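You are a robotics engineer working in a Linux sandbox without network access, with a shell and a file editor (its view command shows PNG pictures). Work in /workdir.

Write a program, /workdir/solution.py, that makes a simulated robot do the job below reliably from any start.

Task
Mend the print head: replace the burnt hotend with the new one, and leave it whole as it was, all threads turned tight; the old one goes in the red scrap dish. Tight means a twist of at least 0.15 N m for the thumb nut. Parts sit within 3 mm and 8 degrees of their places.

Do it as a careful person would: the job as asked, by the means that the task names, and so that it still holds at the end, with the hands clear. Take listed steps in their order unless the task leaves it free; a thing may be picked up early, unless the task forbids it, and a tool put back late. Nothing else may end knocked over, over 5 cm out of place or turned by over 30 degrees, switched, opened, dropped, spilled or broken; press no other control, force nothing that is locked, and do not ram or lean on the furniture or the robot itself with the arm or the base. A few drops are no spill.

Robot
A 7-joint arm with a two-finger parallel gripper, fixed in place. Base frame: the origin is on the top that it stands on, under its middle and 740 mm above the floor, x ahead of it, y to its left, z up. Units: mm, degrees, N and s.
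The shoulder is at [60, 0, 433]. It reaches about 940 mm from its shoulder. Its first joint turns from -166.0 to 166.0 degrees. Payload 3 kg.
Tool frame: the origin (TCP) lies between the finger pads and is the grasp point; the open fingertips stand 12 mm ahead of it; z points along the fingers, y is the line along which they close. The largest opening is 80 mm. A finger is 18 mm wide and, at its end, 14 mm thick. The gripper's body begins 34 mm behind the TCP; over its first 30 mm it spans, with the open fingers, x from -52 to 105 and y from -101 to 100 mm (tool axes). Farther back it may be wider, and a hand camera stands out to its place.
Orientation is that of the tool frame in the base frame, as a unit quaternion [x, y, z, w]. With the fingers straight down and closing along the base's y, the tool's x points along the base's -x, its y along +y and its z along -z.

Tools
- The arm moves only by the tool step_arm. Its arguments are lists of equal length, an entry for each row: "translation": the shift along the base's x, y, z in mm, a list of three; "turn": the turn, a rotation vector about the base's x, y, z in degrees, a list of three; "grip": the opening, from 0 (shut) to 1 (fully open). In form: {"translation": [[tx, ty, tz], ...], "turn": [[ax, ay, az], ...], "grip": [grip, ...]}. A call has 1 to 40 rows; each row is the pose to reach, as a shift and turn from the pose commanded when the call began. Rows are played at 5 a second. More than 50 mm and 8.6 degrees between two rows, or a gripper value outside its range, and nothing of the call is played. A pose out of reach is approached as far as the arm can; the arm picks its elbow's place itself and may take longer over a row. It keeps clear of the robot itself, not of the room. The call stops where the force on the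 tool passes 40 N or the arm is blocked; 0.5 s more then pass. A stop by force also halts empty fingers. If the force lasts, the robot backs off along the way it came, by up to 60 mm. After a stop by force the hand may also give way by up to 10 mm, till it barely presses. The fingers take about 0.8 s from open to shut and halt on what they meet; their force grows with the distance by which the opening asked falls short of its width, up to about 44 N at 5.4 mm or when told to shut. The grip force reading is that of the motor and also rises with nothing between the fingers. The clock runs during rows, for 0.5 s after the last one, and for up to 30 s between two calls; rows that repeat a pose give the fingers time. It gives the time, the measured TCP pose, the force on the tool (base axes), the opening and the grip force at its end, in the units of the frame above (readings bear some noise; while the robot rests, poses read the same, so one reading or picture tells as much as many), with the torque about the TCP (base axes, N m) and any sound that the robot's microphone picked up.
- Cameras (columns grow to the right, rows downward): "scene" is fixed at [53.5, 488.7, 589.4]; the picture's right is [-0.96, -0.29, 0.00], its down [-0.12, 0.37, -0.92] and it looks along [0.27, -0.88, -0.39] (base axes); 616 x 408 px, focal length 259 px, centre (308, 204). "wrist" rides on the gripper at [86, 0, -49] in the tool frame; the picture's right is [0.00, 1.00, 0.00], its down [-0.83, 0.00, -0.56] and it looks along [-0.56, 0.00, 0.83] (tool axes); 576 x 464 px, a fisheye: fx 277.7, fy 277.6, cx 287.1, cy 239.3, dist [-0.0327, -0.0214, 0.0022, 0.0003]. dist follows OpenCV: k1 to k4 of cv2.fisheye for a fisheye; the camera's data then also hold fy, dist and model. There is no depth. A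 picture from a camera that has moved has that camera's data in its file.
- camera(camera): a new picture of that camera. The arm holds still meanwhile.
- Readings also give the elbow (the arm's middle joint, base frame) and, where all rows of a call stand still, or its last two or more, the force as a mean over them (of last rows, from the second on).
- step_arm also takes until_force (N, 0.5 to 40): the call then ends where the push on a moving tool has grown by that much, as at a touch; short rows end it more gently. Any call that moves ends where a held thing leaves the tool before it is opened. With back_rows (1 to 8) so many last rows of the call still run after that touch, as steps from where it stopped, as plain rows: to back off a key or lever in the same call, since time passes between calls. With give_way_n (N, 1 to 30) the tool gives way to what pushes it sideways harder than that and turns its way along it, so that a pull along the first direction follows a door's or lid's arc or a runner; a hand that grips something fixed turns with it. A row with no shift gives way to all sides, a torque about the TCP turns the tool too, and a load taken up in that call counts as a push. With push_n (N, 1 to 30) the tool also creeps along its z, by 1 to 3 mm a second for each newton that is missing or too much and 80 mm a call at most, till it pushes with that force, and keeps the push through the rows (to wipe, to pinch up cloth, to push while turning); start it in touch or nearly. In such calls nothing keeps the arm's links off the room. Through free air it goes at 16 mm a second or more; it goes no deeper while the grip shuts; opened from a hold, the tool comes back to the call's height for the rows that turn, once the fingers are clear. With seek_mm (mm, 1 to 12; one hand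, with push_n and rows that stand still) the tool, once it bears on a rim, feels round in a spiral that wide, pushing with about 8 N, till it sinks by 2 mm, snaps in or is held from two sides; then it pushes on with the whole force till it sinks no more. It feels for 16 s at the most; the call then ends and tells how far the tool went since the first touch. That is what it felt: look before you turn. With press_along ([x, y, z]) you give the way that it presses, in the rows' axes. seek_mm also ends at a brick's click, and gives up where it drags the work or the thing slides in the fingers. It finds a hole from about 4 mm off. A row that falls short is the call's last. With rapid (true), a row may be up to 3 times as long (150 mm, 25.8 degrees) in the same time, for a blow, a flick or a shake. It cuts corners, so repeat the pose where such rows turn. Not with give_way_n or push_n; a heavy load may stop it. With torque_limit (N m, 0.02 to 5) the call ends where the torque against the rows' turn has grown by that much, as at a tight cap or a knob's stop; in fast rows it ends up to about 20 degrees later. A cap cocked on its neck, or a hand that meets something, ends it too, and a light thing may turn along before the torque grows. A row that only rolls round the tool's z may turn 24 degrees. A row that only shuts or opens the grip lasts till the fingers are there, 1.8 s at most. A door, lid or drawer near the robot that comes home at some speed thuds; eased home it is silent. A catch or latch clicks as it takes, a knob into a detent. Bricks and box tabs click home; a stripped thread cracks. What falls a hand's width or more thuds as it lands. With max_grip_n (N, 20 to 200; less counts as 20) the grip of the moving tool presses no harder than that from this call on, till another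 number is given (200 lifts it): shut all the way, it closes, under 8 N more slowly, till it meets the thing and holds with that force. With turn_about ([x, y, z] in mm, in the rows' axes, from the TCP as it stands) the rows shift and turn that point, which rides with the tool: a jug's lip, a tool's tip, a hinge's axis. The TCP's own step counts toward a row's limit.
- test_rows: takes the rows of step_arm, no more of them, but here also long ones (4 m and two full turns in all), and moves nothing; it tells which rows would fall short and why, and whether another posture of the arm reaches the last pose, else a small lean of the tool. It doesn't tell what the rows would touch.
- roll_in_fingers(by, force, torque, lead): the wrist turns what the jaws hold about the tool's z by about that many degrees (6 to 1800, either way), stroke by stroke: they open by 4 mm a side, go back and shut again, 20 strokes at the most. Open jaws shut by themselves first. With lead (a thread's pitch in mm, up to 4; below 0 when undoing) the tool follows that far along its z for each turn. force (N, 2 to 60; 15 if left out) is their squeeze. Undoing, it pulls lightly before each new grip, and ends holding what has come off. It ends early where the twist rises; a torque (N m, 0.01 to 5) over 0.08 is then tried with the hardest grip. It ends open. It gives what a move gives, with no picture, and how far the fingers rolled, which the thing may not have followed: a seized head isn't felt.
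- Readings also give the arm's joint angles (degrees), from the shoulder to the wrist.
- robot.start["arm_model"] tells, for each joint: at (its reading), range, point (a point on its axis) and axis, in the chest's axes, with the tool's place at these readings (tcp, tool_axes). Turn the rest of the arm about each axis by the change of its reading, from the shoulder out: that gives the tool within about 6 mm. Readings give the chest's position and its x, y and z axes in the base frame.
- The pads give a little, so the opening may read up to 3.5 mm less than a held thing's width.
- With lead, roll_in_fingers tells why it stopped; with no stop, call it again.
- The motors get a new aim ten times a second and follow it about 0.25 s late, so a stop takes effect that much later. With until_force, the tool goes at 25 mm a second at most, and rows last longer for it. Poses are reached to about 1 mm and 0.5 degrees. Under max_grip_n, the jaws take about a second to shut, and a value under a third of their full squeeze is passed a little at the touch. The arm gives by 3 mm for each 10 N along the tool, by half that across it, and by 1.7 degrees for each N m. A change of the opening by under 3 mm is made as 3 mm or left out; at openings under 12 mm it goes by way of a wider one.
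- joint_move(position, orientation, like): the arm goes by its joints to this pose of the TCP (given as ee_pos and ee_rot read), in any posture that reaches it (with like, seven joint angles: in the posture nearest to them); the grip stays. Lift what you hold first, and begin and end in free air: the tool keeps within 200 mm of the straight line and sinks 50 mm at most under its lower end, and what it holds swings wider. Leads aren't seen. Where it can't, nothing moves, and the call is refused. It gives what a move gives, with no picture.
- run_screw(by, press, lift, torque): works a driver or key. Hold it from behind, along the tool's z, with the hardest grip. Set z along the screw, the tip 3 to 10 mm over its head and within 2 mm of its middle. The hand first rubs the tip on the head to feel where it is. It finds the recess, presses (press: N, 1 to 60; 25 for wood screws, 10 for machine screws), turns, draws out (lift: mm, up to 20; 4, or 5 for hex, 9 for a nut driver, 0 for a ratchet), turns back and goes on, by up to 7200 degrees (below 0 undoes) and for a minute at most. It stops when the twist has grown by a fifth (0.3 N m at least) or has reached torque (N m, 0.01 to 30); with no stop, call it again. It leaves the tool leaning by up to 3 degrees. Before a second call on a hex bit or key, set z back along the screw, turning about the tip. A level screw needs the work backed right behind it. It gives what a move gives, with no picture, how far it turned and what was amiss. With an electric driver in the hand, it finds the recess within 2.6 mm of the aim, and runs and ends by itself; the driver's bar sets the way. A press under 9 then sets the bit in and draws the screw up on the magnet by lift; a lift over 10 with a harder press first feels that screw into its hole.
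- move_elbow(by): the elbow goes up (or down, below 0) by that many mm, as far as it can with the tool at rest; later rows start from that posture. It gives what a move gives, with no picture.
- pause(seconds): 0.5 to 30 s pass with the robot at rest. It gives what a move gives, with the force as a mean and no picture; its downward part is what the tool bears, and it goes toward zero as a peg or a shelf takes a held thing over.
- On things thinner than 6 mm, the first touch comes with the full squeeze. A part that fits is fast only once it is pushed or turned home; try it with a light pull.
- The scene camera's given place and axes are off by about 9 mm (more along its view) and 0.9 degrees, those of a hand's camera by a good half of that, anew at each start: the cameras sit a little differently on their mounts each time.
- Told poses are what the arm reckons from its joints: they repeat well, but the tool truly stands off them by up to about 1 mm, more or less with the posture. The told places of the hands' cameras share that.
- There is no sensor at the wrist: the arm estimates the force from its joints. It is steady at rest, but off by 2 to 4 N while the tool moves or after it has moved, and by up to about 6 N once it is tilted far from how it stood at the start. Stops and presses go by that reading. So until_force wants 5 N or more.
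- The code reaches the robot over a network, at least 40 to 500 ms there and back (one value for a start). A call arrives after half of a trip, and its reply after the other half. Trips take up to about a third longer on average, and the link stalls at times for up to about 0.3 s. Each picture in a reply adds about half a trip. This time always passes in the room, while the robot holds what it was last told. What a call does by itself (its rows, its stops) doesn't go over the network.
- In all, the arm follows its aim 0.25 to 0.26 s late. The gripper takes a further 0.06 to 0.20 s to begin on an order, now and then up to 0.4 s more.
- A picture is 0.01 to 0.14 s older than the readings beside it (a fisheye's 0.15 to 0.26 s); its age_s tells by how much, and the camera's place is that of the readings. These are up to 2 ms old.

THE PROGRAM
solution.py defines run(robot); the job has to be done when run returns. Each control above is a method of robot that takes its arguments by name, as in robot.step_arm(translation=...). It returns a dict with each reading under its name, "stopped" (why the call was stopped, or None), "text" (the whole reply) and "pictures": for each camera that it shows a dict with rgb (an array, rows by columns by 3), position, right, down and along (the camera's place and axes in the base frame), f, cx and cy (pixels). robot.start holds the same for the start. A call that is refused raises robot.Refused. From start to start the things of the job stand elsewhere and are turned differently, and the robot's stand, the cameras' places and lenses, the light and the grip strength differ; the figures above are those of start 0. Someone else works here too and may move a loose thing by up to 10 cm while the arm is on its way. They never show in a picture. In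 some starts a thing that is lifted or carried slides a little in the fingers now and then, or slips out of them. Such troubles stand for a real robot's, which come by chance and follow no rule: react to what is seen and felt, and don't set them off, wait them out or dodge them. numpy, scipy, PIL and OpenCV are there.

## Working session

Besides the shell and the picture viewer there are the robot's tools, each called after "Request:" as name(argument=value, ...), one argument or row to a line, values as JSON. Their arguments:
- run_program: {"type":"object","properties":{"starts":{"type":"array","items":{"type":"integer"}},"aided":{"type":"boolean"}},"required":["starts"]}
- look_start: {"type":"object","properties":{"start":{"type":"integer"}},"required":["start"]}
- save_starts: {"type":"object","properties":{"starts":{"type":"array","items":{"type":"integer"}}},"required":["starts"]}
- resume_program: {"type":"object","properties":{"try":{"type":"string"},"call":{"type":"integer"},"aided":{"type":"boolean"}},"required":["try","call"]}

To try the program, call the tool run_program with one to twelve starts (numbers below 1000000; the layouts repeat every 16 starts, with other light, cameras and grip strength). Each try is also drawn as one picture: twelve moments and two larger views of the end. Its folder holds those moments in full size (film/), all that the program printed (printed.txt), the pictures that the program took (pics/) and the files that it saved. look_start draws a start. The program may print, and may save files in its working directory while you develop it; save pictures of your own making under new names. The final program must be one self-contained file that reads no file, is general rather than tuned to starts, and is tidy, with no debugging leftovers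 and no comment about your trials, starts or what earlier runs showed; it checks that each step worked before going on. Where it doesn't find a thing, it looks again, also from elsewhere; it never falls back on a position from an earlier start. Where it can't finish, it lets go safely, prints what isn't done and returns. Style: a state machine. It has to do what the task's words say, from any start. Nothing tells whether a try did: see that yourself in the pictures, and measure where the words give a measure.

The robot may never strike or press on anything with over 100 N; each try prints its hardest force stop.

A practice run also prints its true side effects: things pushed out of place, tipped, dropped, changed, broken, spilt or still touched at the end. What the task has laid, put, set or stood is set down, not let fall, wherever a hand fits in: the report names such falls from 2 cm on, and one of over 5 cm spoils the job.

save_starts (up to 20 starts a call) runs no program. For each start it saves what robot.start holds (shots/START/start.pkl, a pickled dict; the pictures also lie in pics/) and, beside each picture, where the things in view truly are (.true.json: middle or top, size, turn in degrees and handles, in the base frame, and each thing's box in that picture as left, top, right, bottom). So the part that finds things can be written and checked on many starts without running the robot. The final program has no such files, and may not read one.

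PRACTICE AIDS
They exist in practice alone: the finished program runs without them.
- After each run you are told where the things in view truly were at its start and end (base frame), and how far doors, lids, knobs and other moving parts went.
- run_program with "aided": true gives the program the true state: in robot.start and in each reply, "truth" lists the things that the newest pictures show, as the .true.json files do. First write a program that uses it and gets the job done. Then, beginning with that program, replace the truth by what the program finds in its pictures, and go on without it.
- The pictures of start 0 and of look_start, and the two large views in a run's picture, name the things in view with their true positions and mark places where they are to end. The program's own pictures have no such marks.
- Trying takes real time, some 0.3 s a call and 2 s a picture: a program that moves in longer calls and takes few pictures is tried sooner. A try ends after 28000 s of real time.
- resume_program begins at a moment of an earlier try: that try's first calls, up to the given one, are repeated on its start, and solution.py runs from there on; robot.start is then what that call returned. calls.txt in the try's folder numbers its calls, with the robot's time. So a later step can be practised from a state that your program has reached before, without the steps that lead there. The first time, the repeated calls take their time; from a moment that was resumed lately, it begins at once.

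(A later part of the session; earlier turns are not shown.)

```bash
cd /workdir/dev; wc -l p*.py log.py h1.py tl.py; cat p1_shapes.py
```

```text
  354 p1_shapes.py
  537 p2_vision.py
  157 p3_arm.py
  780 p4_job.py
   51 log.py
   36 h1.py
   58 tl.py
 1973 total
"""Replace the burnt hotend of a print head.

The job runs as a state machine (class Job). The parts are found by their colours in the
wrist camera's pictures and measured by fitting the edges of solid models to them.
Units are mm, degrees, N and N m. A pose is a 4 x 4 matrix.
"""
import collections
import contextlib
import enum
import functools
import itertools
from dataclasses import dataclass

import cv2
import numpy as np
from scipy import ndimage
from scipy.spatial.transform import Rotation


# ---------------------------------------------------------------- poses

def pose(x=0.0, y=0.0, z=0.0, yaw=0.0, turn=None):
    """A pose from a place and a yaw, or from a place and a rotation vector."""
    matrix = np.eye(4)
    vector = (0, 0, yaw) if turn is None else turn
    matrix[:3, :3] = Rotation.from_rotvec(np.array(vector, float), degrees=True).as_matrix()
    matrix[:3, 3] = x, y, z
    return matrix


def inverse(frame):
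    return np.linalg.inv(frame)


def carry(frame, points):
    """Points of a frame, in the axes that the frame is given in."""
    return np.asarray(points, float) @ frame[:3, :3].T + frame[:3, 3]


def shifted(frame, shift):
    return pose(*shift) @ frame


def raised(frame, height):
    return shifted(frame, (0, 0, height))


def lifted_to(frame, height):
    return raised(frame, max(0.0, height - frame[2, 3]))


def nudged(frame, step, pivot):
    """A pose shifted by step[:3] and turned by step[3:] about a pivot, in outer axes."""
    return pose(*(pivot + step[:3]), turn=step[3:]) @ pose(*-pivot) @ frame


def turn_between(start, end):
    """The rotation vector, in outer axes, that turns one pose into another."""
    return Rotation.from_matrix(end[:3, :3] @ start[:3, :3].T).as_rotvec(degrees=True)


def gap_between(first, second):
    """The distance and the angle between two poses."""
    return (np.linalg.norm(first[:3, 3] - second[:3, 3]),
            np.linalg.norm(turn_between(first, second)))


def bearing(vector):
    return np.degrees(np.arctan2(vector[1], vector[0]))


def wrapped(angle):
    return (angle + 180) % 360 - 180


def lean(frame):
    """The angle between a frame's z and the vertical."""
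    return np.degrees(np.arccos(np.clip(frame[2, 2], -1, 1)))


def hand_down(x, y, z, yaw):
    """The tool with its fingers down and its camera looking toward the bearing yaw."""
    return pose(x, y, z, yaw) @ pose(turn=(0, 180, 0))


def tilt_onto(start, end):
    """The shortest rotation vector that turns one direction into another."""
    axis = np.cross(start, end)
    size = np.linalg.norm(axis)
    return axis / max(size, 1e-9) * np.degrees(np.arctan2(size, np.dot(start, end)))


def tilt_and_yaw(tool):
    """A tool's orientation as a level rotation vector applied to a hand_down with a yaw."""
    tilt = tilt_onto((0, 0, -1), tool[:3, 2])
    return tilt, bearing((pose(turn=-tilt) @ tool)[:3, 1]) - 90


# ---------------------------------------------------------------- solid models

COLOURS = ("none", "black", "white", "metal", "red", "orange", "yellow", "blue")
HOTEND_AXIS = 11.0
FIN_PITCH = 3.71


class Solid:
    """The convex body between two polygons with equal numbers of corners."""

    def __init__(self, colour, lower, upper, round_side=False):
        lower, upper = np.array(lower, float), np.array(upper, float)
        self.code = COLOURS.index(colour)
        self.corners = np.vstack([lower, upper])
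        count = len(lower)
        spread = [0, count // 3, 2 * count // 3]
        foot, top = self._plane(*lower[spread]), self._plane(*upper[spread])
        sides = [self._plane(lower[i - 1], lower[i], upper[i]) for i in range(count)]
        self.planes = np.array(sides + [foot, top])
        self.edges = []
        for i, side in enumerate(sides):
            self.edges += [(lower[i - 1], lower[i], side, foot, False),
                           (upper[i - 1], upper[i], side, top, False),
                           (lower[i - 1], upper[i - 1], side, sides[i - 1], round_side)]

    def _plane(self, a, b, c):
        (x, y, z), (u, v, w) = b - a, c - a
        normal = np.array([y * w - z * v, z * u - x * w, x * v - y * u])
        normal *= np.sign(normal @ (a - self.corners.mean(0))) / np.linalg.norm(normal)
        return np.append(normal, normal @ a)


def rectangle(xs, ys, z):
    return [(xs[0], ys[0], z), (xs[1], ys[0], z), (xs[1], ys[1], z), (xs[0], ys[1], z)]


def block(colour, xs, ys, zs):
    return Solid(colour, *[rectangle(xs, ys, z) for z in zs])


def ring(count):
    angles = np.arange(count) * 2 * np.pi / count
    return np.column_stack([np.cos(angles), np.sin(angles)])


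def post(colour, x, y, radius, zs, count=12):
    """An upright cylinder."""
    outline = ring(count) * radius + (x, y)
    return Solid(colour, *[[(a, b, z) for a, b in outline] for z in zs], round_side=True)


def disc(colour, radius, ys, count=20):
    """A cylinder on the hotend's axis."""
    outline = ring(count) * radius + (0, HOTEND_AXIS)
    return Solid(colour, *[[(x, y, z) for x, z in outline] for y in ys], round_side=True)


class Model:
    """Solids that move as one, with points sampled along their edges."""

    def __init__(self, solids, spacing=1.5):
        self.solids = solids
        self.corners = np.vstack([solid.corners for solid in solids])
        self.middle = (self.corners.min(0) + self.corners.max(0)) / 2
        self.radius = np.linalg.norm(self.corners - self.middle, axis=1).max()
        self.planes = np.vstack([solid.planes for solid in solids])
        self.first_planes = np.cumsum([0] + [len(solid.planes) for solid in solids[:-1]])
        self.first_corners = np.cumsum([0] + [len(solid.corners) for solid in solids[:-1]])
        samples = []
        for solid in solids:
            for a, b, left, right, round_side in solid.edges:
                length = np.linalg.norm(b - a)
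                count = round(length / spacing) if length < 0.5 else max(1, int(length / spacing))
                samples += [(a + (b - a) * (i + 0.5) / count, (b - a) / length,
                             left[:3], right[:3], round_side) for i in range(count)]
        self.points, self.tangents, self.left, self.right, self.round_side = map(
            np.array, zip(*samples))

    def hides(self, points, eye):
        """Which points cannot be seen from the eye (all in the model's axes)."""
        slope = (eye - points) @ self.planes[:, :3].T
        depth = self.planes[:, 3] - points @ self.planes[:, :3].T
        crossing = depth / np.where(np.abs(slope) < 1e-9, 1e-9, slope)
        enter = np.maximum.reduceat(np.where(slope < 0, crossing, 0), self.first_planes, 1)
        leave = np.minimum.reduceat(np.where(slope < 0, 1, crossing), self.first_planes, 1)
        return (enter < leave).any(1)

    def distance(self, points):
        """A lower bound of each point's distance to the model, negative inside."""
        outside = points @ self.planes[:, :3].T - self.planes[:, 3]
        return np.maximum.reduceat(outside, self.first_planes, 1).min(1)

    def edges_seen(self, eye):
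        """The indices of the edge points that show from the eye."""
        sight = eye - self.points
        left, right = (self.left * sight).sum(1) > 0, (self.right * sight).sum(1) > 0
        index = np.flatnonzero(np.where(self.round_side, left != right, left | right))
        lifted = self.points[index] + 0.06 * (self.left[index] + self.right[index])
        return index[~self.hides(lifted, eye)]


def gap_of_bodies(first, second, gap=20.0):
    """The gap between two bodies, each a (model, pose) pair, if it is less than the one given."""
    for (model, frame), (other, other_frame) in ((first, second), (second, first)):
        points = carry(inverse(frame) @ other_frame, other.points)
        near = points[((points > model.corners.min(0) - gap)
                       & (points < model.corners.max(0) + gap)).all(1)]
        if len(near):
            gap = min(gap, model.distance(near).min())
        if gap <= 0:
            break
    return gap


@functools.lru_cache
def finger_model(opening):
    """Both fingers, a little oversize, in the tool's axes."""
    solids = []
    for side in (-1, 1):
        def section(inner, outer, z):
            return rectangle((-10, 10), side * (opening / 2 + np.array([inner, outer])), z)
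        solids += [Solid("black", section(0, 15, 12), section(0, 15, -9)),
                   Solid("white", section(6, 15, -5), section(10, 27, -22)),
                   Solid("white", section(0, 27, -22), section(0, 27, -40))]
    return Model(solids, spacing=3)


# The gripper's body, its cable box, the camera with its stalk, and the wrist.
PALM = Model(
    [Solid("white", rectangle((-23, 23), (-102, 102), -34), rectangle((-33, 33), (-102, 102), -130)),
     block("black", (-53, 0), (-18, 18), (-80, -34)),
     block("black", (66, 108), (-18, 18), (-85, -34)),
     block("black", (20, 70), (-8, 8), (-100, -58)),
     post("white", 0, 0, 50, (-250, -95))], spacing=6)

# A part's frame lies in the middle of its foot. The carriage's frame lies on the table,
# with y along the hotend, from the nozzle toward the clamp.
CARRIAGE = Model(
    [block("black", (-45, 45), (-42, 68), (30.5, 33.6)),
     block("white", (-7, 7), (-27, 11), (33.6, 39)),
     block("white", (-12, 12), (20.4, 25.5), (33.6, 44.2)),
     post("metal", 20, 24, 2.5, (58, 73.7)),
     post("metal", -20, 24, 2.5, (58, 64.6))]
    + [block("white", np.multiply(side, xs), ys, zs) for side in (-1, 1) for xs, ys, zs in (
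        ((12.1, 27.9), (16, 32), (33.6, 58)),
        ((6.5, 12.1), (20.4, 25.5), (44.2, 55)),
        ((13.1, 16.6), (-21, 11.2), (33.6, 38.6)),
        ((16.3, 22.1), (-24.5, -20.2), (33.6, 39.2)),
        ((16.3, 22.1), (10.4, 14.7), (33.6, 39.2)))])

UNDERSIDE = Model([block("none", (-45, 45), (-43, 68), (0, 30.4)),
                   block("none", (-53, 53), (1, 25), (0, 7))], spacing=4)

HOTEND = Model(
    [block("metal", (-9, 9), (-27.5, -16.3), (0, 18.5)), disc("metal", 3.1, (-31.8, -27.5), 8),
     disc("metal", 2, (-16.3, -13), 8), disc("red", 5, (-13, 16), 10),
     disc("red", 8, (16, 20.1)), disc("red", 6.1, (20.1, 26.1)), disc("red", 8, (26.1, 30.1)),
     disc("black", 4, (30.1, 34.1), 12)]
    + [disc("red", 11, (-13.1 + FIN_PITCH * i, -11.5 + FIN_PITCH * i)) for i in range(8)])

CLAMP = Model(
    [block("blue", (-27.9, 27.9), (-7.95, 7.95), (0.1, 10.1)),
     block("blue", (-4.7, 4.7), (-7.9, 7.9), (10.1, 16.9)),
     post("blue", -20, 0, 3.15, (10.09, 10.11)), post("blue", 20, 0, 3.15, (10.09, 10.11))],
    spacing=1.0)

NUT_ENDS = 2.6, 18.95       # of its octagonal body; a brass boss stands out below
NUT = Model(
    [post("yellow", 0, 0, 12.68, NUT_ENDS, 8), post("yellow", 0, 0, 5.6, (0, 18.96)),
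     post("black", 0, 0, 2.4, (-0.01, 0)), post("black", 0, 0, 2.4, (18.96, 18.97))], spacing=0.7)

DUCT = Model(
    [block("orange", (-20.4, -16.9), (-15.1, 15.1), (0, 30.2)),
     block("orange", (16.9, 20.4), (-15.1, 15.1), (0, 30.2)),
     block("orange", (-20.4, 20.4), (-15.1, 15.1), (30.2, 32.8)),
     block("black", (-15, 15), (-15, 15), (32.8, 41.9)),
     post("white", 0, 0, 4.1, (41.9, 41.92))], spacing=1.2)

DISH_FLOOR = 4.0
DISH = Model(
    [block("red", (-63, 63), (-48, 48), (0, DISH_FLOOR))]
    + [block("red", np.multiply(side, xs), np.multiply(side, ys), (4, 28)) for side in (-1, 1)
       for xs, ys in (((61, 69), (-50, 50)), ((-65, 65), (46, 54)))], spacing=4)
DISH_INSIDE = Model([block("red", (-54, 54), (-39, 39), (DISH_FLOOR, 22))], spacing=40)


@dataclass(frozen=True, eq=False)
class Kind:
    """What is known beforehand about a kind of thing; all is given in its own frame."""

    model: Model
    colour: str
    rests: tuple = ((0, 0, 0),)     # the turns from upright in which it lies still
    symmetry: int = 2               # how often it looks the same in a turn about its z
    seat: np.ndarray = None         # its place on the carriage
    grip: np.ndarray = None         # the tool's usual place on it
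    pinches: tuple = ()             # (point, direction, width) where jaws fit, the usual first
    lookalikes: tuple = ()          # changes of pose that a fit may mistake for none

    @property
    def width(self):
        return self.pinches[0][2]

    @property
    def round(self):
        """Whether its turn about its own z is of no account."""
        return self.symmetry > 2

    def twin_nearest(self, frame, reference):
        """Of the poses that look like the frame, the one most like the reference."""
        twins = [frame @ pose(yaw=360 * i / self.symmetry) for i in range(self.symmetry)]
        return min(twins, key=lambda twin: gap_between(twin, reference)[1])

    def misfit(self, frame, reference):
        """The distance and the angle between two poses, as far as they matter."""
        distance, angle = gap_between(self.twin_nearest(frame, reference), reference)
        return distance, lean(inverse(reference) @ frame) if self.round else angle

    def lying(self, x, y, yaw, rest=(0, 0, 0)):
        """Its pose at rest on the table, with its middle over a given point."""
        frame = pose(yaw=yaw) @ pose(turn=rest)
        middle, corners = carry(frame, self.model.middle), carry(frame, self.model.corners)
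        return shifted(frame, (x - middle[0], y - middle[1], -corners[:, 2].min()))

    def settled(self, frame):
        """The nearest pose at rest on the table."""
        ups = [(frame @ pose(yaw=360 * i / self.symmetry))[:3, :3] @ pose(turn=rest)[2, :3]
               for i in range(self.symmetry) for rest in self.rests]
        tilt = tilt_onto(max(ups, key=lambda up: up[2]), (0, 0, 1))
        rest = turn_between(np.eye(4), pose(turn=tilt) @ frame)
        return self.lying(*carry(frame, self.model.middle)[:2], 0, rest)


X_AXIS, Y_AXIS, Z_AXIS = np.eye(3)

HOTEND_KIND = Kind(
    HOTEND, "red", ((0, 0, 0), (0, 90, 0), (0, 180, 0), (0, -90, 0)), 1,
    pose(0, 0, 39), hand_down(0, 3, 16, 90),
    (((0, 3, 11), X_AXIS, 22), ((0, -7, 11), X_AXIS, 22), ((0, 0, 11), Z_AXIS, 22),
     ((0, 1, 11), Y_AXIS, 66)),
    (*[pose(y=fins * FIN_PITCH) for fins in (-1, -0.45, 0.45, 1)],
     *[pose(z=HOTEND_AXIS, turn=(0, roll, 0)) @ pose(z=-HOTEND_AXIS) for roll in (90, 180, 270)]))
CLAMP_KIND = Kind(
    CLAMP, "blue", ((0, 0, 0), (90, 0, 0), (0, 165, 0), (0, 90, 0)), 2,
    pose(0, 24, 58), hand_down(0, 0, 17, 0),
    (((0, 0, 9), Y_AXIS, 16), ((0, 0, 6), X_AXIS, 56), ((0, 0, 8.5), Z_AXIS, 17)))
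NUT_KIND = Kind(
    NUT, "yellow", ((0, 0, 0), (88.7, -17.7, 17.7), (180, 0, 0)), 8,
    pose(20, 24, 68), hand_down(0, 0, 18.5, 90),
    (*[((0, 0, 11), (x, y, 0), 24) for x, y in ring(24)[:3]], ((0, 0, 10), Z_AXIS, 20)),
    (*[pose(yaw=yaw) for yaw in (-15, -5, 5, 15)], pose(z=NUT_ENDS[1], turn=(180, 0, 0))))
DUCT_KIND = Kind(
    DUCT, "orange", ((0, 0, 0), (90, 0, 0), (0, 90, 0), (180, 0, 0)), 2,
    pose(0, -5, 34), hand_down(0, 0, 26, 90),
    (((0, 0, 23), X_AXIS, 41), ((0, 0, 32), Y_AXIS, 30)))
DISH_KIND = Kind(DISH, "red")
```

```bash
cd /workdir/dev; cat p2_vision.py
```

```text
# ---------------------------------------------------------------- pictures

OTHER = 100                 # added to the colour codes of other bodies in a painted picture


def grown(mask, pixels):
    return cv2.dilate(mask.view(np.uint8), np.ones((2 * pixels + 1,) * 2, np.uint8)).view(bool)


def middle_of(mask):
    moments = cv2.moments(mask.view(np.uint8), True)
    return np.array([moments["m10"], moments["m01"]]) / max(moments["m00"], 1)


def blobs(mask, least_area):
    """The largest patches of a mask, with small gaps closed."""
    labels, _ = ndimage.label(~grown(~grown(mask, 2), 2))
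    areas = np.bincount(labels.ravel())[1:]
    return [labels == i + 1 for i in np.argsort(-areas)[:8] if areas[i] >= least_area]


class View:
    """A wrist picture, with the pose and the opening of the tool that took it."""

    FIELD = 1.02                    # the lens shows this many radians around its axis
    PALM_X, PALM_Z = 30.0, -31.0    # the edge of the gripper's body that bounds the view

    def __init__(self, picture, tool, opening, mount):
        self.lens = picture
        self.tool = tool
        self.fingers = (finger_model(round(opening)), tool)
        self.told = np.eye(4)
        self.told[:3] = np.column_stack(
            [picture[key] for key in ("right", "down", "along", "position")])
        self.frame = self.told @ mount
        rgb = picture["rgb"].astype(np.float32)
        self.brightness = np.percentile(rgb.max(2), 70)
        self.image = cv2.GaussianBlur(rgb, (0, 0), 0.6) * np.float32(150 / max(self.brightness, 10))
        self.shape = rgb.shape[:2]

    @property
    def eye(self):
        return self.frame[:3, 3]

    def _bent(self, angle):
        k, square = self.lens["dist"], angle * angle
        return angle * (1 + square * (k[0] + square * (k[1] + square * (k[2] + square * k[3]))))

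    def project(self, points):
        x, y, z = np.moveaxis((np.asarray(points, float) - self.eye) @ self.frame[:3, :3], -1, 0)
        radius = np.maximum(np.hypot(x, y), 1e-9)
        scale = self._bent(np.minimum(np.arctan2(radius, z), 1.5)) / radius
        return np.stack([self.lens["cx"] + self.lens["f"] * x * scale,
                         self.lens["cy"] + self.lens["fy"] * y * scale], -1)

    def slopes(self, points):
        """How the points' pixels move with the points."""
        pixels = self.project(points)
        return np.stack([self.project(points + 0.01 * axis) - pixels for axis in np.eye(3)], -1) * 100

    def rays(self, pixels):
        pixels = np.asarray(pixels, float)
        x = (pixels[..., 0] - self.lens["cx"]) / self.lens["f"]
        y = (pixels[..., 1] - self.lens["cy"]) / self.lens["fy"]
        radius = np.maximum(np.hypot(x, y), 1e-9)
        angles = np.linspace(0, 1.5, 600)
        angle = np.interp(radius, self._bent(angles), angles)
        local = np.stack([x / radius * np.sin(angle), y / radius * np.sin(angle), np.cos(angle)], -1)
        return local @ self.frame[:3, :3].T

    def at_height(self, pixels, height):
        """Where the pixels' rays come down to a level plane."""
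        rays = self.rays(pixels)
        return self.eye + rays * (height - self.eye[2]) / np.minimum(rays[..., 2:], -1e-3)

    def in_field(self, points):
        """Which points lie in the picture and not behind the gripper's body."""
        sight = points - self.eye
        sight = sight / np.linalg.norm(sight, axis=-1, keepdims=True)
        pixels = self.project(points)
        eye = carry(inverse(self.tool), self.eye)
        palm_normal = self.tool[:3, :3] @ (self.PALM_Z - eye[2], 0, eye[0] - self.PALM_X)
        return ((sight @ self.frame[:3, 2] > np.cos(self.FIELD)) & (sight @ palm_normal > 0)
                & (pixels > 3).all(-1) & (pixels < np.array(self.shape[::-1]) - 4).all(-1))

    def hidden(self, points, bodies):
        """Which points lie behind the fingers or behind one of the (model, pose) bodies."""
        return behind(points, self.eye, [self.fingers, *bodies])

    def paint(self, bodies, others=()):
        """The colour codes that the bodies should show; the high and near solids come on top."""
        layers = []
        for offset, group in ((0, bodies), (OTHER, others)):
            for model, frame in group:
                corners = carry(frame, model.corners)
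                outlines = np.split((self.project(corners) * 16).astype(np.int32),
                                    model.first_corners[1:])
                low = np.minimum.reduceat(corners, model.first_corners)
                high = np.maximum.reduceat(corners, model.first_corners)
                ranks = high[:, 2] - np.linalg.norm(((low + high) / 2 - self.eye)[:, :2], axis=1) / 2
                layers += zip(ranks, [solid.code + offset for solid in model.solids], outlines)
        canvas = np.zeros(self.shape, np.uint8)
        for _, code, outline in sorted(layers, key=lambda layer: layer[0]):
            cv2.fillConvexPoly(canvas, cv2.convexHull(outline), code, shift=4)
        return canvas

    def sample(self, pixels):
        pixels = pixels.astype(np.float32)
        return cv2.remap(self.image, pixels[..., 0], pixels[..., 1], cv2.INTER_CUBIC)

    def valid(self):
        """The pixels that show the room rather than the hand or the lens's rim."""
        grid = np.dstack(np.meshgrid(np.arange(self.shape[1]), np.arange(self.shape[0])))
        return self.in_field(self.eye + self.rays(grid) * 100) & (self.paint([self.fingers]) == 0)

    def colours(self):
        """Masks of the table and of the parts' colours, judged against the table's hue."""
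        logs = cv2.GaussianBlur(np.log(self.image + 3), (0, 0), 1.0)
        red, green, blue = np.moveaxis(logs, -1, 0)
        value = np.exp(logs.max(2))
        warm, sandy = red - green, green - blue
        lit = self.valid & (value > 11)
        brown = lit & (warm > 0.05) & (warm < 0.6) & (sandy > 0.05) & (sandy < 0.75) & (value > 60)
        if brown.sum() > 2000:
            warm, sandy = warm - np.median(warm[brown]), sandy - np.median(sandy[brown])
        else:
            lit &= False
        shade = np.minimum(5 / value, 0.16)     # in the shade, the light comes off the table
        warm -= shade
        rich = warm + sandy > 0.17 + 2.3 * shade
        reddish = warm - 0.2 * sandy > 0.7 * shade
        deep = sandy < 0.18 - 5 / value
        return {
            "table": lit & (np.abs(warm - 0.3 * sandy) < 0.14) & (warm + sandy > -0.46) & ~rich,
            "red": lit & (warm > 0.05) & (warm - sandy > 0.42) & deep,
            "orange": lit & rich & reddish & ~deep,
            "yellow": lit & (sandy > 0.42) & ~reddish,
            "blue": lit & (warm < -0.2) & (sandy < -0.58),
            "black": self.valid & (value < 63),
        }


def behind(points, eye, bodies):
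    """Which points one of the (model, pose) bodies hides from the eye."""
    hidden = np.zeros(len(points), bool)
    for model, frame in bodies:
        back = inverse(frame)
        hidden |= model.hides(carry(back, points), carry(back, eye))
    return hidden


# ---------------------------------------------------------------- fitting models to edges

EDGE_NOISE = 1.0            # pixels; generous, as neighbouring edge points err together


def find_edges(view, points, tangents, reach):
    """Search across projected model edges for edges in the picture.

    Gives each edge's offset in pixels, its weight (0 where none was found), and how the
    offset changes when the point moves.
    """
    slopes = view.slopes(points)
    along = np.einsum("nij,nj->ni", slopes, tangents)
    length = np.linalg.norm(along, axis=1)
    along /= np.maximum(length, 1e-9)[:, None]
    across = np.column_stack([-along[:, 1], along[:, 0]])
    steps = np.arange(-reach - 1, reach + 1.01, 0.25)
    line = view.project(points)[:, None] + across[:, None] * steps[None, :, None]
    profile = sum(view.sample(line + side * along[:, None]) for side in (-1, 0, 1)) / 3
    contrast = np.linalg.norm(profile[:, 4:] - profile[:, :-4], axis=2)
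    before, middle, after = contrast[:, :-2], contrast[:, 1:-1], contrast[:, 2:]
    steps = steps[3:-3]
    merit = ((middle >= before) & (middle > after)) * middle * np.exp(-(steps / reach) ** 2 / 0.72)
    best = np.arange(len(points)), merit.argmax(1)
    bend = np.minimum(before[best] - 2 * middle[best] + after[best], -1e-6)
    offset = steps[best[1]] + 0.125 * (before[best] - after[best]) / bend
    found = (merit[best] > 0) & (middle[best] > 6) & (length > 0.25 * np.median(length))
    weight = found * np.minimum(1, middle[best] / 20)
    return np.where(found, offset, 0), weight, np.einsum("ni,nij->nj", across, slopes)


def match_edges(view, bodies, others, reach):
    """The bodies' edge points that show in a view, with what find_edges gives for them."""
    points, tangents = [], []
    for i, (model, frame) in enumerate(bodies):
        index = model.edges_seen(carry(inverse(frame), view.eye))
        own = carry(frame, model.points[index])
        shown = view.in_field(own) & ~view.hidden(own, [*bodies[:i], *bodies[i + 1:], *others])
        points.append(own[shown])
        tangents.append(model.tangents[index][shown] @ frame[:3, :3].T)
    points = np.vstack(points)
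    if not len(points):
        return points, np.zeros(0), np.zeros(0), points
    return points, *find_edges(view, points, np.vstack(tangents), reach)


def match_patches(view, bodies, reach):
    """Like match_edges, for the middles of the coloured patches: rough, but from afar."""
    painted = view.paint(bodies)
    points, offsets = [], []
    for colour in ("yellow", "blue", "orange"):
        expected = (painted == COLOURS.index(colour)) & view.valid
        seen = view.colours[colour] & grown(expected, reach)
        if expected.sum() > 30 and seen.sum() > 0.25 * expected.sum():
            points.append(view.at_height(middle_of(expected), 68))
            offsets.append(middle_of(seen) - middle_of(expected))
    points = np.reshape(points, (-1, 3))
    return (np.repeat(points, 2, 0), np.ravel(offsets), np.ones(2 * len(points)),
            view.slopes(points).reshape(-1, 3))


def robust_step(rows, offsets, weights, stiffness, drift, reach):
    """A weighted least squares step that ignores stray edges and respects a prior."""
    step = np.zeros(rows.shape[1])
    for _ in range(6):
        trust = (weights / EDGE_NOISE) ** 2 / (1 + ((offsets - rows @ step) / (reach / 4)) ** 2)
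        step = np.linalg.solve(rows.T @ (rows * trust[:, None]) + np.diag(stiffness),
                               rows.T @ (trust * offsets) - stiffness * drift)
    return step


def support_of(rows, offsets, weights, step):
    """The share of a model's visible edges that the picture confirms after a step."""
    return np.sum((weights > 0) * np.exp(-((offsets - rows @ step) / 0.8) ** 2)) / max(len(rows), 30)


def align(views, model, frame, slack, others, axes=np.eye(3)):
    """Fit a model's pose to the edges in some views; gives the pose and its support.

    The slack tells how far it may shift along the axes and turn about them.
    """
    stiffness, drift = 1 / np.square(slack), np.zeros(6)
    for reach in (4, 3, 2, 1.5, 1.5):
        matches = [match_edges(view, [(model, frame)], others, reach) for view in views]
        points, offsets, weights, slopes = map(np.concatenate, zip(*matches))
        pivot = carry(frame, model.middle)
        rows = np.hstack([slopes @ axes, np.radians(np.cross(points - pivot, slopes)) @ axes])
        step = robust_step(rows, offsets, weights, stiffness, drift, reach)
        frame = nudged(frame, np.concatenate([axes @ step[:3], axes @ step[3:]]), pivot)
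        drift += step
    return frame, support_of(rows, offsets, weights, step)


def whole_head(head):
    """The bodies of the assembled print head."""
    kinds = (HOTEND_KIND, CLAMP_KIND, NUT_KIND, DUCT_KIND)
    return [(CARRIAGE, head)] + [(kind.model, head @ kind.seat) for kind in kinds]


def calibrate(views, head):
    """Fit the whole head's pose and the camera's seat on the hand to several views together.

    Each view may also be a little off in place, as the arm is. Gives the head, the camera's
    true pose in its told one, and the views' edge support.
    """
    count = 12 + 3 * len(views)
    slack = [20, 20, 0.01, 0.01, 0.01, 20] + [5, 5, 5, 0.7, 0.7, 0.7] + [0.15] * (count - 12)
    stiffness, drift, mount = 1 / np.square(slack), np.zeros(count), np.eye(4)
    for reach in (40, 30, 20, 10, 8, 6, 5, 4, 3, 2, 2, 1.5, 1.5):
        blocks = []
        for number, view in enumerate(views):
            own = slice(12 + 3 * number, 15 + 3 * number)
            view.frame = shifted(view.told @ mount, drift[own])
            points, offsets, weights, slopes = (
                match_patches(view, whole_head(head), reach) if reach > 10
                else match_edges(view, whole_head(head), [], reach))
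            rows = np.zeros((len(points), count))
            rows[:, :3], rows[:, own] = slopes, -slopes
            rows[:, 3:6] = np.radians(np.cross(points - head[:3, 3], slopes))
            rows[:, 6:9] = -slopes @ view.frame[:3, :3]
            rows[:, 9:12] = -np.radians(np.cross(points - view.eye, slopes)) @ view.frame[:3, :3]
            blocks.append((rows, offsets, weights))
        step = robust_step(*map(np.concatenate, zip(*blocks)), stiffness, drift, reach)
        head = nudged(head, step[:6], head[:3, 3])
        mount = mount @ pose(*step[6:9], turn=step[9:12])
        drift += step
    for view in views:
        view.frame = view.told @ mount
    return head, mount, [support_of(*part, step) for part in blocks]


# ---------------------------------------------------------------- finding things

WORK_RADIUS = 420.0         # things are looked for this far round the head


def share(mask, region):
    return np.count_nonzero(mask & region) / max(np.count_nonzero(region), 1)


def spot_head(view):
    """The rough pose of the assembled head, or None. A drawing of it has no table round it."""
    best, best_score = None, 0.4
    for blob in blobs(view.colours["yellow"], 30):
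        nut = view.at_height(middle_of(blob), NUT_KIND.seat[2, 3] + NUT.middle[2])
        if np.linalg.norm(nut - view.eye) > 700:
            continue
        for yaw in range(0, 360, 6):
            head = pose(*nut[:2], 0, yaw) @ pose(*-NUT_KIND.seat[:2, 3])
            painted = view.paint(whole_head(head))
            shares = [share(view.colours[colour], painted == COLOURS.index(colour))
                      for colour in ("yellow", "blue", "orange", "black")]
            around = grown(painted > 0, 16) & ~grown(painted > 0, 6) & view.valid
            score = np.prod(shares) ** 0.25 * min(1, share(view.colours["table"], around) / 0.5)
            if score > best_score:
                best, best_score = head, score
    return best


def agreement(views, kind, frame, others):
    """How well the colours in the views agree with a thing in a pose, from 0 to 1."""
    code = COLOURS.index(kind.colour)
    hits = faults = 0
    for view in views:
        painted, seen = view.paint([(kind.model, frame)], others), view.colours[kind.colour]
        body = (painted > 0) & (painted < OTHER) & view.valid
        expected = (painted == code) & view.valid
        missing = expected & ~seen
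        stray = seen & grown(body, 25) & ~expected & ~grown(painted == code + OTHER, 4)
        hits += np.count_nonzero(expected & seen)
        faults += (np.count_nonzero(missing) - 0.7 * np.count_nonzero(missing & view.colours["black"])
                   + np.count_nonzero(stray)
                   + 0.5 * np.count_nonzero(body & ~expected & view.colours["table"]))
    return hits / max(hits + faults, 60)


def climb(views, kind, frame, steps, others, axes=np.eye(3)):
    """Move a pose along the axes, and turn it about them, while the colours agree better."""
    score = agreement(views, kind, frame, others)
    moves = [sign * row for row in np.diag(steps) if row.any() for sign in (1, -1)]
    for scale in (1, 1, 0.5, 0.5, 0.25, 0.25):
        for move in moves:
            step = scale * np.concatenate([axes @ move[:3], axes @ move[3:]])
            for _ in range(6):
                moved = nudged(frame, step, carry(frame, kind.model.middle))
                moved_score = agreement(views, kind, moved, others)
                if moved_score <= score + 1e-3:
                    break
                frame, score = moved, moved_score
    return frame


def wrong_end_shows(view, nut):
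    """Whether a view tells that the nut lies the other way round.

    Only its top has a hollow, and the far wall of that shows as a dark arc.
    """
    eye = carry(inverse(nut), view.eye)
    top_shows = bool(eye[2] > NUT.middle[2])
    end = np.array([0, 0, NUT_ENDS[top_shows]])
    if abs(eye[2] - end[2]) < 0.62 * np.linalg.norm(eye - end) or np.linalg.norm(eye) > 260:
        return False
    spokes = end + np.pad(ring(24), ((0, 0), (0, 1)))[:, None] * np.arange(6, 11.1, 0.25)[:, None]
    light = view.sample(view.project(carry(nut, spokes)))[..., :2].sum(2) + 10
    banks = np.minimum(np.maximum.accumulate(light, 1), np.maximum.accumulate(light[:, ::-1], 1)[:, ::-1])
    return (np.percentile((1 - light / banks).max(1), 80) > 0.055) != top_shows


@dataclass
class Sighting:
    """A pose in which a thing was seen, and how well its edges and colours bear that out."""

    frame: np.ndarray
    support: float
    agreement: float

    @property
    def merit(self):
        """All else being equal, a thing is taken to be upright."""
        return self.support + self.agreement + 0.1 * (lean(self.frame) < 30)

    @property
    def sure(self):
        return self.support + self.agreement > 0.85 and (self.agreement > 0.5 or self.support > 0.6)


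def best_fit(views, kind, starts, slack, others, axes=np.eye(3)):
    """The best of the edge fits from several first guesses, and from poses that look alike."""
    def fit(guess):
        frame, support = align(views, kind.model, guess, slack, others, axes)
        doubt = kind is NUT_KIND and any(wrong_end_shows(view, frame) for view in views)
        return Sighting(frame, support, agreement(views, kind, frame, others) - 0.3 * doubt)

    def best_from(guesses):
        return max(map(fit, guesses), key=lambda sighting: sighting.merit)

    best = best_from(starts)
    changes = kind.lookalikes if slack != FIRM or kind.round else ()
    for _ in range(3 if changes else 0):
        rival = best_from([best.frame @ change for change in changes])
        if rival.merit < best.merit + 0.01:
            break
        best = rival
    return best


def likelier(plain, unusual, margin=0.12):
    """Of two sightings or Nones, the plain one, unless the other fits better by a margin."""
    return unusual if plain is None or unusual and unusual.merit > plain.merit + margin else plain


LEVEL = (5, 5, 0.3, 0.05, 0.05, 10)     # the slack of a thing that lies on a known surface
LOOSE = (4, 4, 4, 8, 8, 8)              # of a thing that may lie any way
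FIRM = (1, 1, 0.4, 0.3, 0.3, 0.5)       # of a thing that sits as expected, in the tool's axes
SLID = (3, 1, 3, 1, 8, 1.5)             # of a thing that has slid between the fingers


def fit_near(views, kind, expected, others, slack):
    """The sighting of a thing that should have an expected pose, but may have left it."""
    axes = views[0].tool[:3, :3]
    firm = best_fit(views, kind, [expected], FIRM, others, axes)
    rough = climb(views, kind, expected, 0.6 * np.where(np.greater(slack, 2), slack, 0), others, axes)
    moved = best_fit(views, kind, [expected, rough], slack, others, axes)
    LOG.note("firm", LOG.rel(expected, firm.frame), firm.support, firm.agreement, "moved", LOG.rel(expected, moved.frame), moved.support, moved.agreement)  # dev
    return likelier(firm, moved)


def is_bare(view, place, bodies):
    """Whether a view shows nothing but table round a place, as far as the bodies let it."""
    points = place + np.vstack([np.column_stack([radius * ring(24), np.zeros(24)])
                                for radius in (8, 16, 24, 32, 40, 48)])
    points = points[view.in_field(points) & ~view.hidden(points, bodies)]
    column, row = np.round(view.project(points)).astype(int).T
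    return len(points) > 50 and view.colours["table"][row, column].mean() > 0.93


def shows_scrap(view, dish):
    """Whether the burnt hotend's dark block shows on the red floor of the dish."""
    floor = view.paint([(DISH_INSIDE, dish)]) > 0
    scale = view.lens["f"] / np.linalg.norm(view.eye - dish[:3, 3])
    dark = view.colours["black"] & ~view.colours["red"] & ~view.colours["orange"]
    return bool(blobs(floor & dark, 70 * scale ** 2))


def patches_of(view, kind, others):
    """The patches of a kind's colour near the head (the first of the other bodies).

    Left out are those that a known body accounts for, and drawings, with no table round them.
    """
    painted, head = view.paint(others), others[0][1]
    taken = grown(painted == COLOURS.index(kind.colour), 4)
    setting = view.colours["table"] | (painted > 0)
    return [blob for blob in blobs(view.colours[kind.colour] & ~taken, 40)
            if np.linalg.norm(view.at_height(middle_of(blob), 20) - head[:3, 3]) < WORK_RADIUS
            and share(setting, grown(blob, 12) & ~grown(blob, 4) & view.valid) > 0.3]


def spot_lying(views, kind, others):
    """The best sighting of a thing at rest on the table, or None; the last view leads."""
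    view, guesses = views[-1], collections.defaultdict(list)
    for blob, rest in itertools.product(patches_of(view, kind, others), kind.rests):
        height = carry(kind.lying(0, 0, 0, rest), kind.model.middle)[2]
        place = view.at_height(middle_of(blob), height)
        scale = view.lens["f"] * kind.model.radius / np.linalg.norm(place - view.eye)
        if not 0.15 < np.count_nonzero(blob) / scale ** 2 < 4:
            continue
        for yaw in range(0, 360 if rest[0] % 180 or rest[1] else 360 // kind.symmetry, 15):
            frame = kind.lying(*place[:2], yaw, rest)
            own = view.paint([(kind.model, frame)], others) == COLOURS.index(kind.colour)
            if (own & view.valid).any():
                frame = shifted(frame, place - view.at_height(middle_of(own & view.valid), height))
            guesses[rest].append((agreement([view], kind, frame, others), frame))
    leaders = [guess for group in guesses.values() for guess in sorted(group, key=lambda guess: -guess[0])[:3]]
    least = max([0.25] + [0.7 * score for score, _ in leaders])
    starts = [climb(views, kind, frame, (3, 3, 0, 0, 0, 6), others) for score, frame in leaders if score > least]
    return best_fit(views, kind, starts, LEVEL, others) if starts else None


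def spot_askew(views, kind, others):
    """The best sighting of a thing in any pose, where its patches in two views meet; or None."""
    eyes = np.array([view.eye for view in views])
    sights = [[view.rays(middle_of(blob)) for blob in patches_of(view, kind, others)[:3]] for view in views]
    places = []
    for rays in map(np.array, itertools.product(*sights)):
        lengths = np.linalg.lstsq(rays.T * (1, -1), eyes[1] - eyes[0], rcond=None)[0]
        ends = eyes + rays * lengths[:, None]
        if np.linalg.norm(ends[0] - ends[1]) < 14 and -10 < ends[:, 2].mean() < 105 and max(lengths) < 450:
            places.append(ends.mean(0))
    tilts = [(0, 0, 0), (180, 0, 0)] + [(*(angle * axis), 0) for angle in (45, 90, 135) for axis in ring(8)
                                        if bearing(axis) % 360 < 360 / kind.symmetry - 1]
    guesses = [pose(*place, yaw) @ pose(turn=tilt) @ pose(*-kind.model.middle)
               for place in places[:2] for tilt in tilts for yaw in range(0, 360, 30)]
    for keep, steps in ((10, (4, 4, 4, 12, 12, 12)), (4, (2, 2, 2, 6, 6, 6))):
        guesses.sort(key=lambda frame: -agreement(views, kind, frame, others))
        guesses = [climb(views, kind, frame, steps, others) for frame in guesses[:keep]]
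    return best_fit(views, kind, guesses, LOOSE, others) if guesses else None


class Ground:
    """A map of the table: where it is bare, and where something unknown stands on it."""

    CELL = 5.0
    HALF = 110

    def __init__(self, centre):
        self.corner = centre[:2] - self.HALF * self.CELL
        cells = np.dstack(np.mgrid[:2 * self.HALF, :2 * self.HALF]) * self.CELL + self.corner
        self.points = np.dstack([cells, np.zeros(cells.shape[:2])])
        self.votes = np.zeros(cells.shape[:2], int)
        self.to_foreign = self.to_rim = np.zeros(cells.shape[:2])

    def add(self, view, bodies):
        shown = view.in_field(self.points)
        shown &= np.linalg.norm(self.points - view.eye, axis=2) < 2.2 * view.eye[2]
        column, row = np.round(view.project(self.points[shown])).astype(int).T
        table = view.colours["table"]
        known = grown((view.paint([], bodies) > 0) | view.colours["red"], 8)
        self.votes[shown] += (~grown(~table, 1))[row, column]
        self.votes[shown] -= 2 * (view.valid & ~table & ~known)[row, column]
        foreign = ndimage.binary_opening(self.votes < 0, np.ones((6, 6)))
        self.to_foreign = self._distance_to(self._distance_to(foreign) <= 60) + 60
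        self.to_rim = self._distance_to(~ndimage.binary_closing(self.votes > 0))

    def _distance_to(self, mask):
        """Each cell's distance to a mask, negative inside it."""
        if not mask.any():
            return np.full(mask.shape, self.HALF * self.CELL)
        return self.CELL * (ndimage.distance_transform_edt(~mask)
                            - ndimage.distance_transform_edt(mask))

    def _read(self, field, points):
        cells = (np.atleast_2d(points)[:, :2] - self.corner) / self.CELL
        return ndimage.map_coordinates(field, cells.T, order=1, mode="nearest")

    def room(self, point):
        """How far the bare table reaches round a point."""
        return self._read(self.to_rim, point)[0]

    def gap(self, points):
        """The points' least distance to the unknown things, which are low or lean away."""
        overhang = 0.52 * np.maximum(points[:, 2] - 5, 0)
        return np.min(self._read(self.to_foreign, points) + overhang)
```

```bash
cd /workdir/dev; cat p3_arm.py
```

```text
# ---------------------------------------------------------------- the arm

class Trouble(Exception):
    """A step has not worked."""


class Arm:
    """The robot's controls in terms of tool poses."""

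    SPAN = 80.0                 # the largest opening
    REACH = 707.0               # from the shoulder to the wrist, with a little to spare
    HAND, WRIST = 207.0, 88.0   # the wrist lies this far behind the TCP, and this far aside

    def __init__(self, robot):
        self.robot = robot
        model = robot.start["arm_model"]
        self.shoulder = np.add(robot.start["chest position"], model["point"][1])
        self.roll_middle = np.mean(model["range"][-1])
        self.roll_play = np.ptp(model["range"][-1]) / 2
        self.mount = np.eye(4)
        self.held_width = None
        self._read(robot.start)
        self.aim = self.tool
        self.lens = carry(inverse(self.tool), robot.start["pictures"]["wrist"]["position"])
        self.grip = min(1.0, self.width / self.SPAN)

    def _read(self, reply):
        turn = Rotation.from_quat(reply["ee_rot"]).as_rotvec(degrees=True)
        self.tool = pose(*reply["ee_pos"], turn=turn)
        self.width = reply["width"]
        self.force = np.array(reply["ft_force"])
        self.joints = reply["joint angles"]
        self.stopped = reply["stopped"] or ""
        LOG.call(self, reply)  # dev
        if self.held_width and self.width < self.held_width - 12:
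            self.held_width, self.aim = None, self.tool
            raise Trouble("it has slipped out of the fingers")

    def look(self):
        picture = self.robot.camera(camera="wrist")["pictures"]["wrist"]
        LOG.picture(self, picture)  # dev
        return View(picture, self.tool, self.width, self.mount)

    # -------- what the arm can do

    def bearing_of(self, tool):
        return bearing(tool[:3, 3] - self.shoulder)

    def roll_for(self, tool):
        """How far the last joint has to stand from its middle in a pose."""
        return wrapped(self.bearing_of(tool) - tilt_and_yaw(tool)[1] - self.roll_middle)

    def strain(self, tool):
        """How awkward a pose is: 0 at best, about 1 at the last joint's end, inf out of reach."""
        back = tool[:3, 3] - self.HAND * tool[:3, 2] - self.shoulder
        along = back @ tool[:3, 2]
        aside = np.linalg.norm(back - along * tool[:3, 2]) - self.WRIST
        roll = abs(self.roll_for(tool))
        if np.hypot(along, aside) > self.REACH or aside < 130 or roll > self.roll_play - 12:
            return np.inf
        return (roll / self.roll_play) ** 2

    def with_roll(self, tool, roll):
        """The pose turned about the vertical, so that the last joint stands that far from its middle."""
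        return nudged(tool, np.array([0, 0, 0, 0, 0, self.roll_for(tool) - roll]), tool[:3, 3])

    def path(self, start, goal, step=40.0, unwind=False):
        """Poses on a straight line; with unwind, they turn the way that the last joint allows."""
        (tilt, yaw), (goal_tilt, goal_yaw) = tilt_and_yaw(start), tilt_and_yaw(goal)
        shift, turn = goal[:3, 3] - start[:3, 3], 0
        if unwind:
            turn = (wrapped(self.bearing_of(goal) - self.bearing_of(start))
                    + self.joints[-1] - self.roll_middle - self.roll_for(goal))
        turn += wrapped(goal_yaw - yaw - turn)
        count = int(max(np.linalg.norm(shift) / step,
                        (abs(turn) + 1.5 * np.linalg.norm(goal_tilt - tilt)) / 8)) + 1
        return [pose(*(start[:3, 3] + part * shift), turn=tilt + part * (goal_tilt - tilt))
                @ hand_down(0, 0, 0, yaw + part * turn) for part in np.arange(1, count + 1) / count]

    # -------- moving

    def play(self, poses, **options):
        """Go through the poses; tells whether the last was reached without a stop."""
        for first in range(0, len(poses), 20):
            rows, start = poses[first:first + 20], self.aim
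            self.aim = rows[-1]
            self._read(self.robot.step_arm(
                translation=[(row[:3, 3] - start[:3, 3]).tolist() for row in rows],
                turn=[turn_between(start, row).tolist() for row in rows],
                grip=[self.grip] * len(rows), **options))
            if self.stopped:
                self.aim = self.tool
                return False
        return True

    def move(self, goal, step=40.0, **options):
        """Go straight to a pose and come to rest."""
        self._follow(self.path(self.aim, goal, step), **options)

    def travel(self, goal, **options):
        """Like move, through free air, where the arm's place shows what it is aiming at."""
        self._follow(self.path(self.aim, goal, 20 if self.held_width else 40, unwind=True), **options)
        step = np.concatenate([(self.tool - self.aim)[:3, 3], turn_between(self.aim, self.tool)])
        self.aim = nudged(self.aim, 0.3 * step, self.aim[:3, 3])

    def _follow(self, path, **options):
        if not self.play(path + path[-1:], **options):
            raise Trouble(f"the arm was held up ({self.stopped})")
        if max(gap_between(self.tool, self.aim)) > 13:
            self.aim = self.tool
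            raise Trouble("the arm has fallen short")

    def touches(self, goal, force, step):
        """Feel straight toward a pose; tells whether a push of that force ended the move."""
        return not self.play(self.path(self.aim, goal, step) + [goal], until_force=force)

    def settle(self, goal):
        """Go to a nearby pose, and make up for what friction in the joints leaves over."""
        self.move(goal, step=5, until_force=12)
        for _ in range(3):
            shift, turn = (goal - self.tool)[:3, 3], turn_between(self.tool, goal)
            if (np.abs(shift) < (0.3, 0.3, 0.6)).all() and (np.abs(turn) < 0.4).all():
                break
            step = np.concatenate([0.6 * shift, 0.5 * turn])
            self.move(nudged(self.aim, step, self.aim[:3, 3]), until_force=12)

    def resists_pull(self, height):
        """Aim that much higher than the tool stands; tells whether the held thing stays put."""
        before = self.tool[2, 3]
        self.move(raised(self.aim, before + height - self.aim[2, 3]), step=1.5)
        LOG.note("pull", self.tool[2, 3] - before, self.force)  # dev
        return self.tool[2, 3] - before < 0.35 * height

    # -------- the fingers

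    def open(self, width=SPAN):
        self.held_width = None
        self.grip = min(1.0, width / self.SPAN)
        self.play([self.aim] * 2)

    def shut(self, width):
        """Grip a thing of about that width."""
        self.grip = 0.0
        self.play([self.aim] * 5, max_grip_n=200)
        if not width - 4 < self.width < width + 2.5:
            raise Trouble(f"the fingers have shut to {self.width} mm instead of {width} mm")
        self.held_width = self.width

    def roll(self, by, lead, torque):
        """Turn a nut stroke by stroke; gives the reason why the turning ended."""
        self.held_width = None
        reply = self.robot.roll_in_fingers(by=by, force=50, lead=lead, torque=torque)
        self._read(reply)
        self.aim, self.grip = self.tool, min(1.0, self.width / self.SPAN)
        return self.stopped
```

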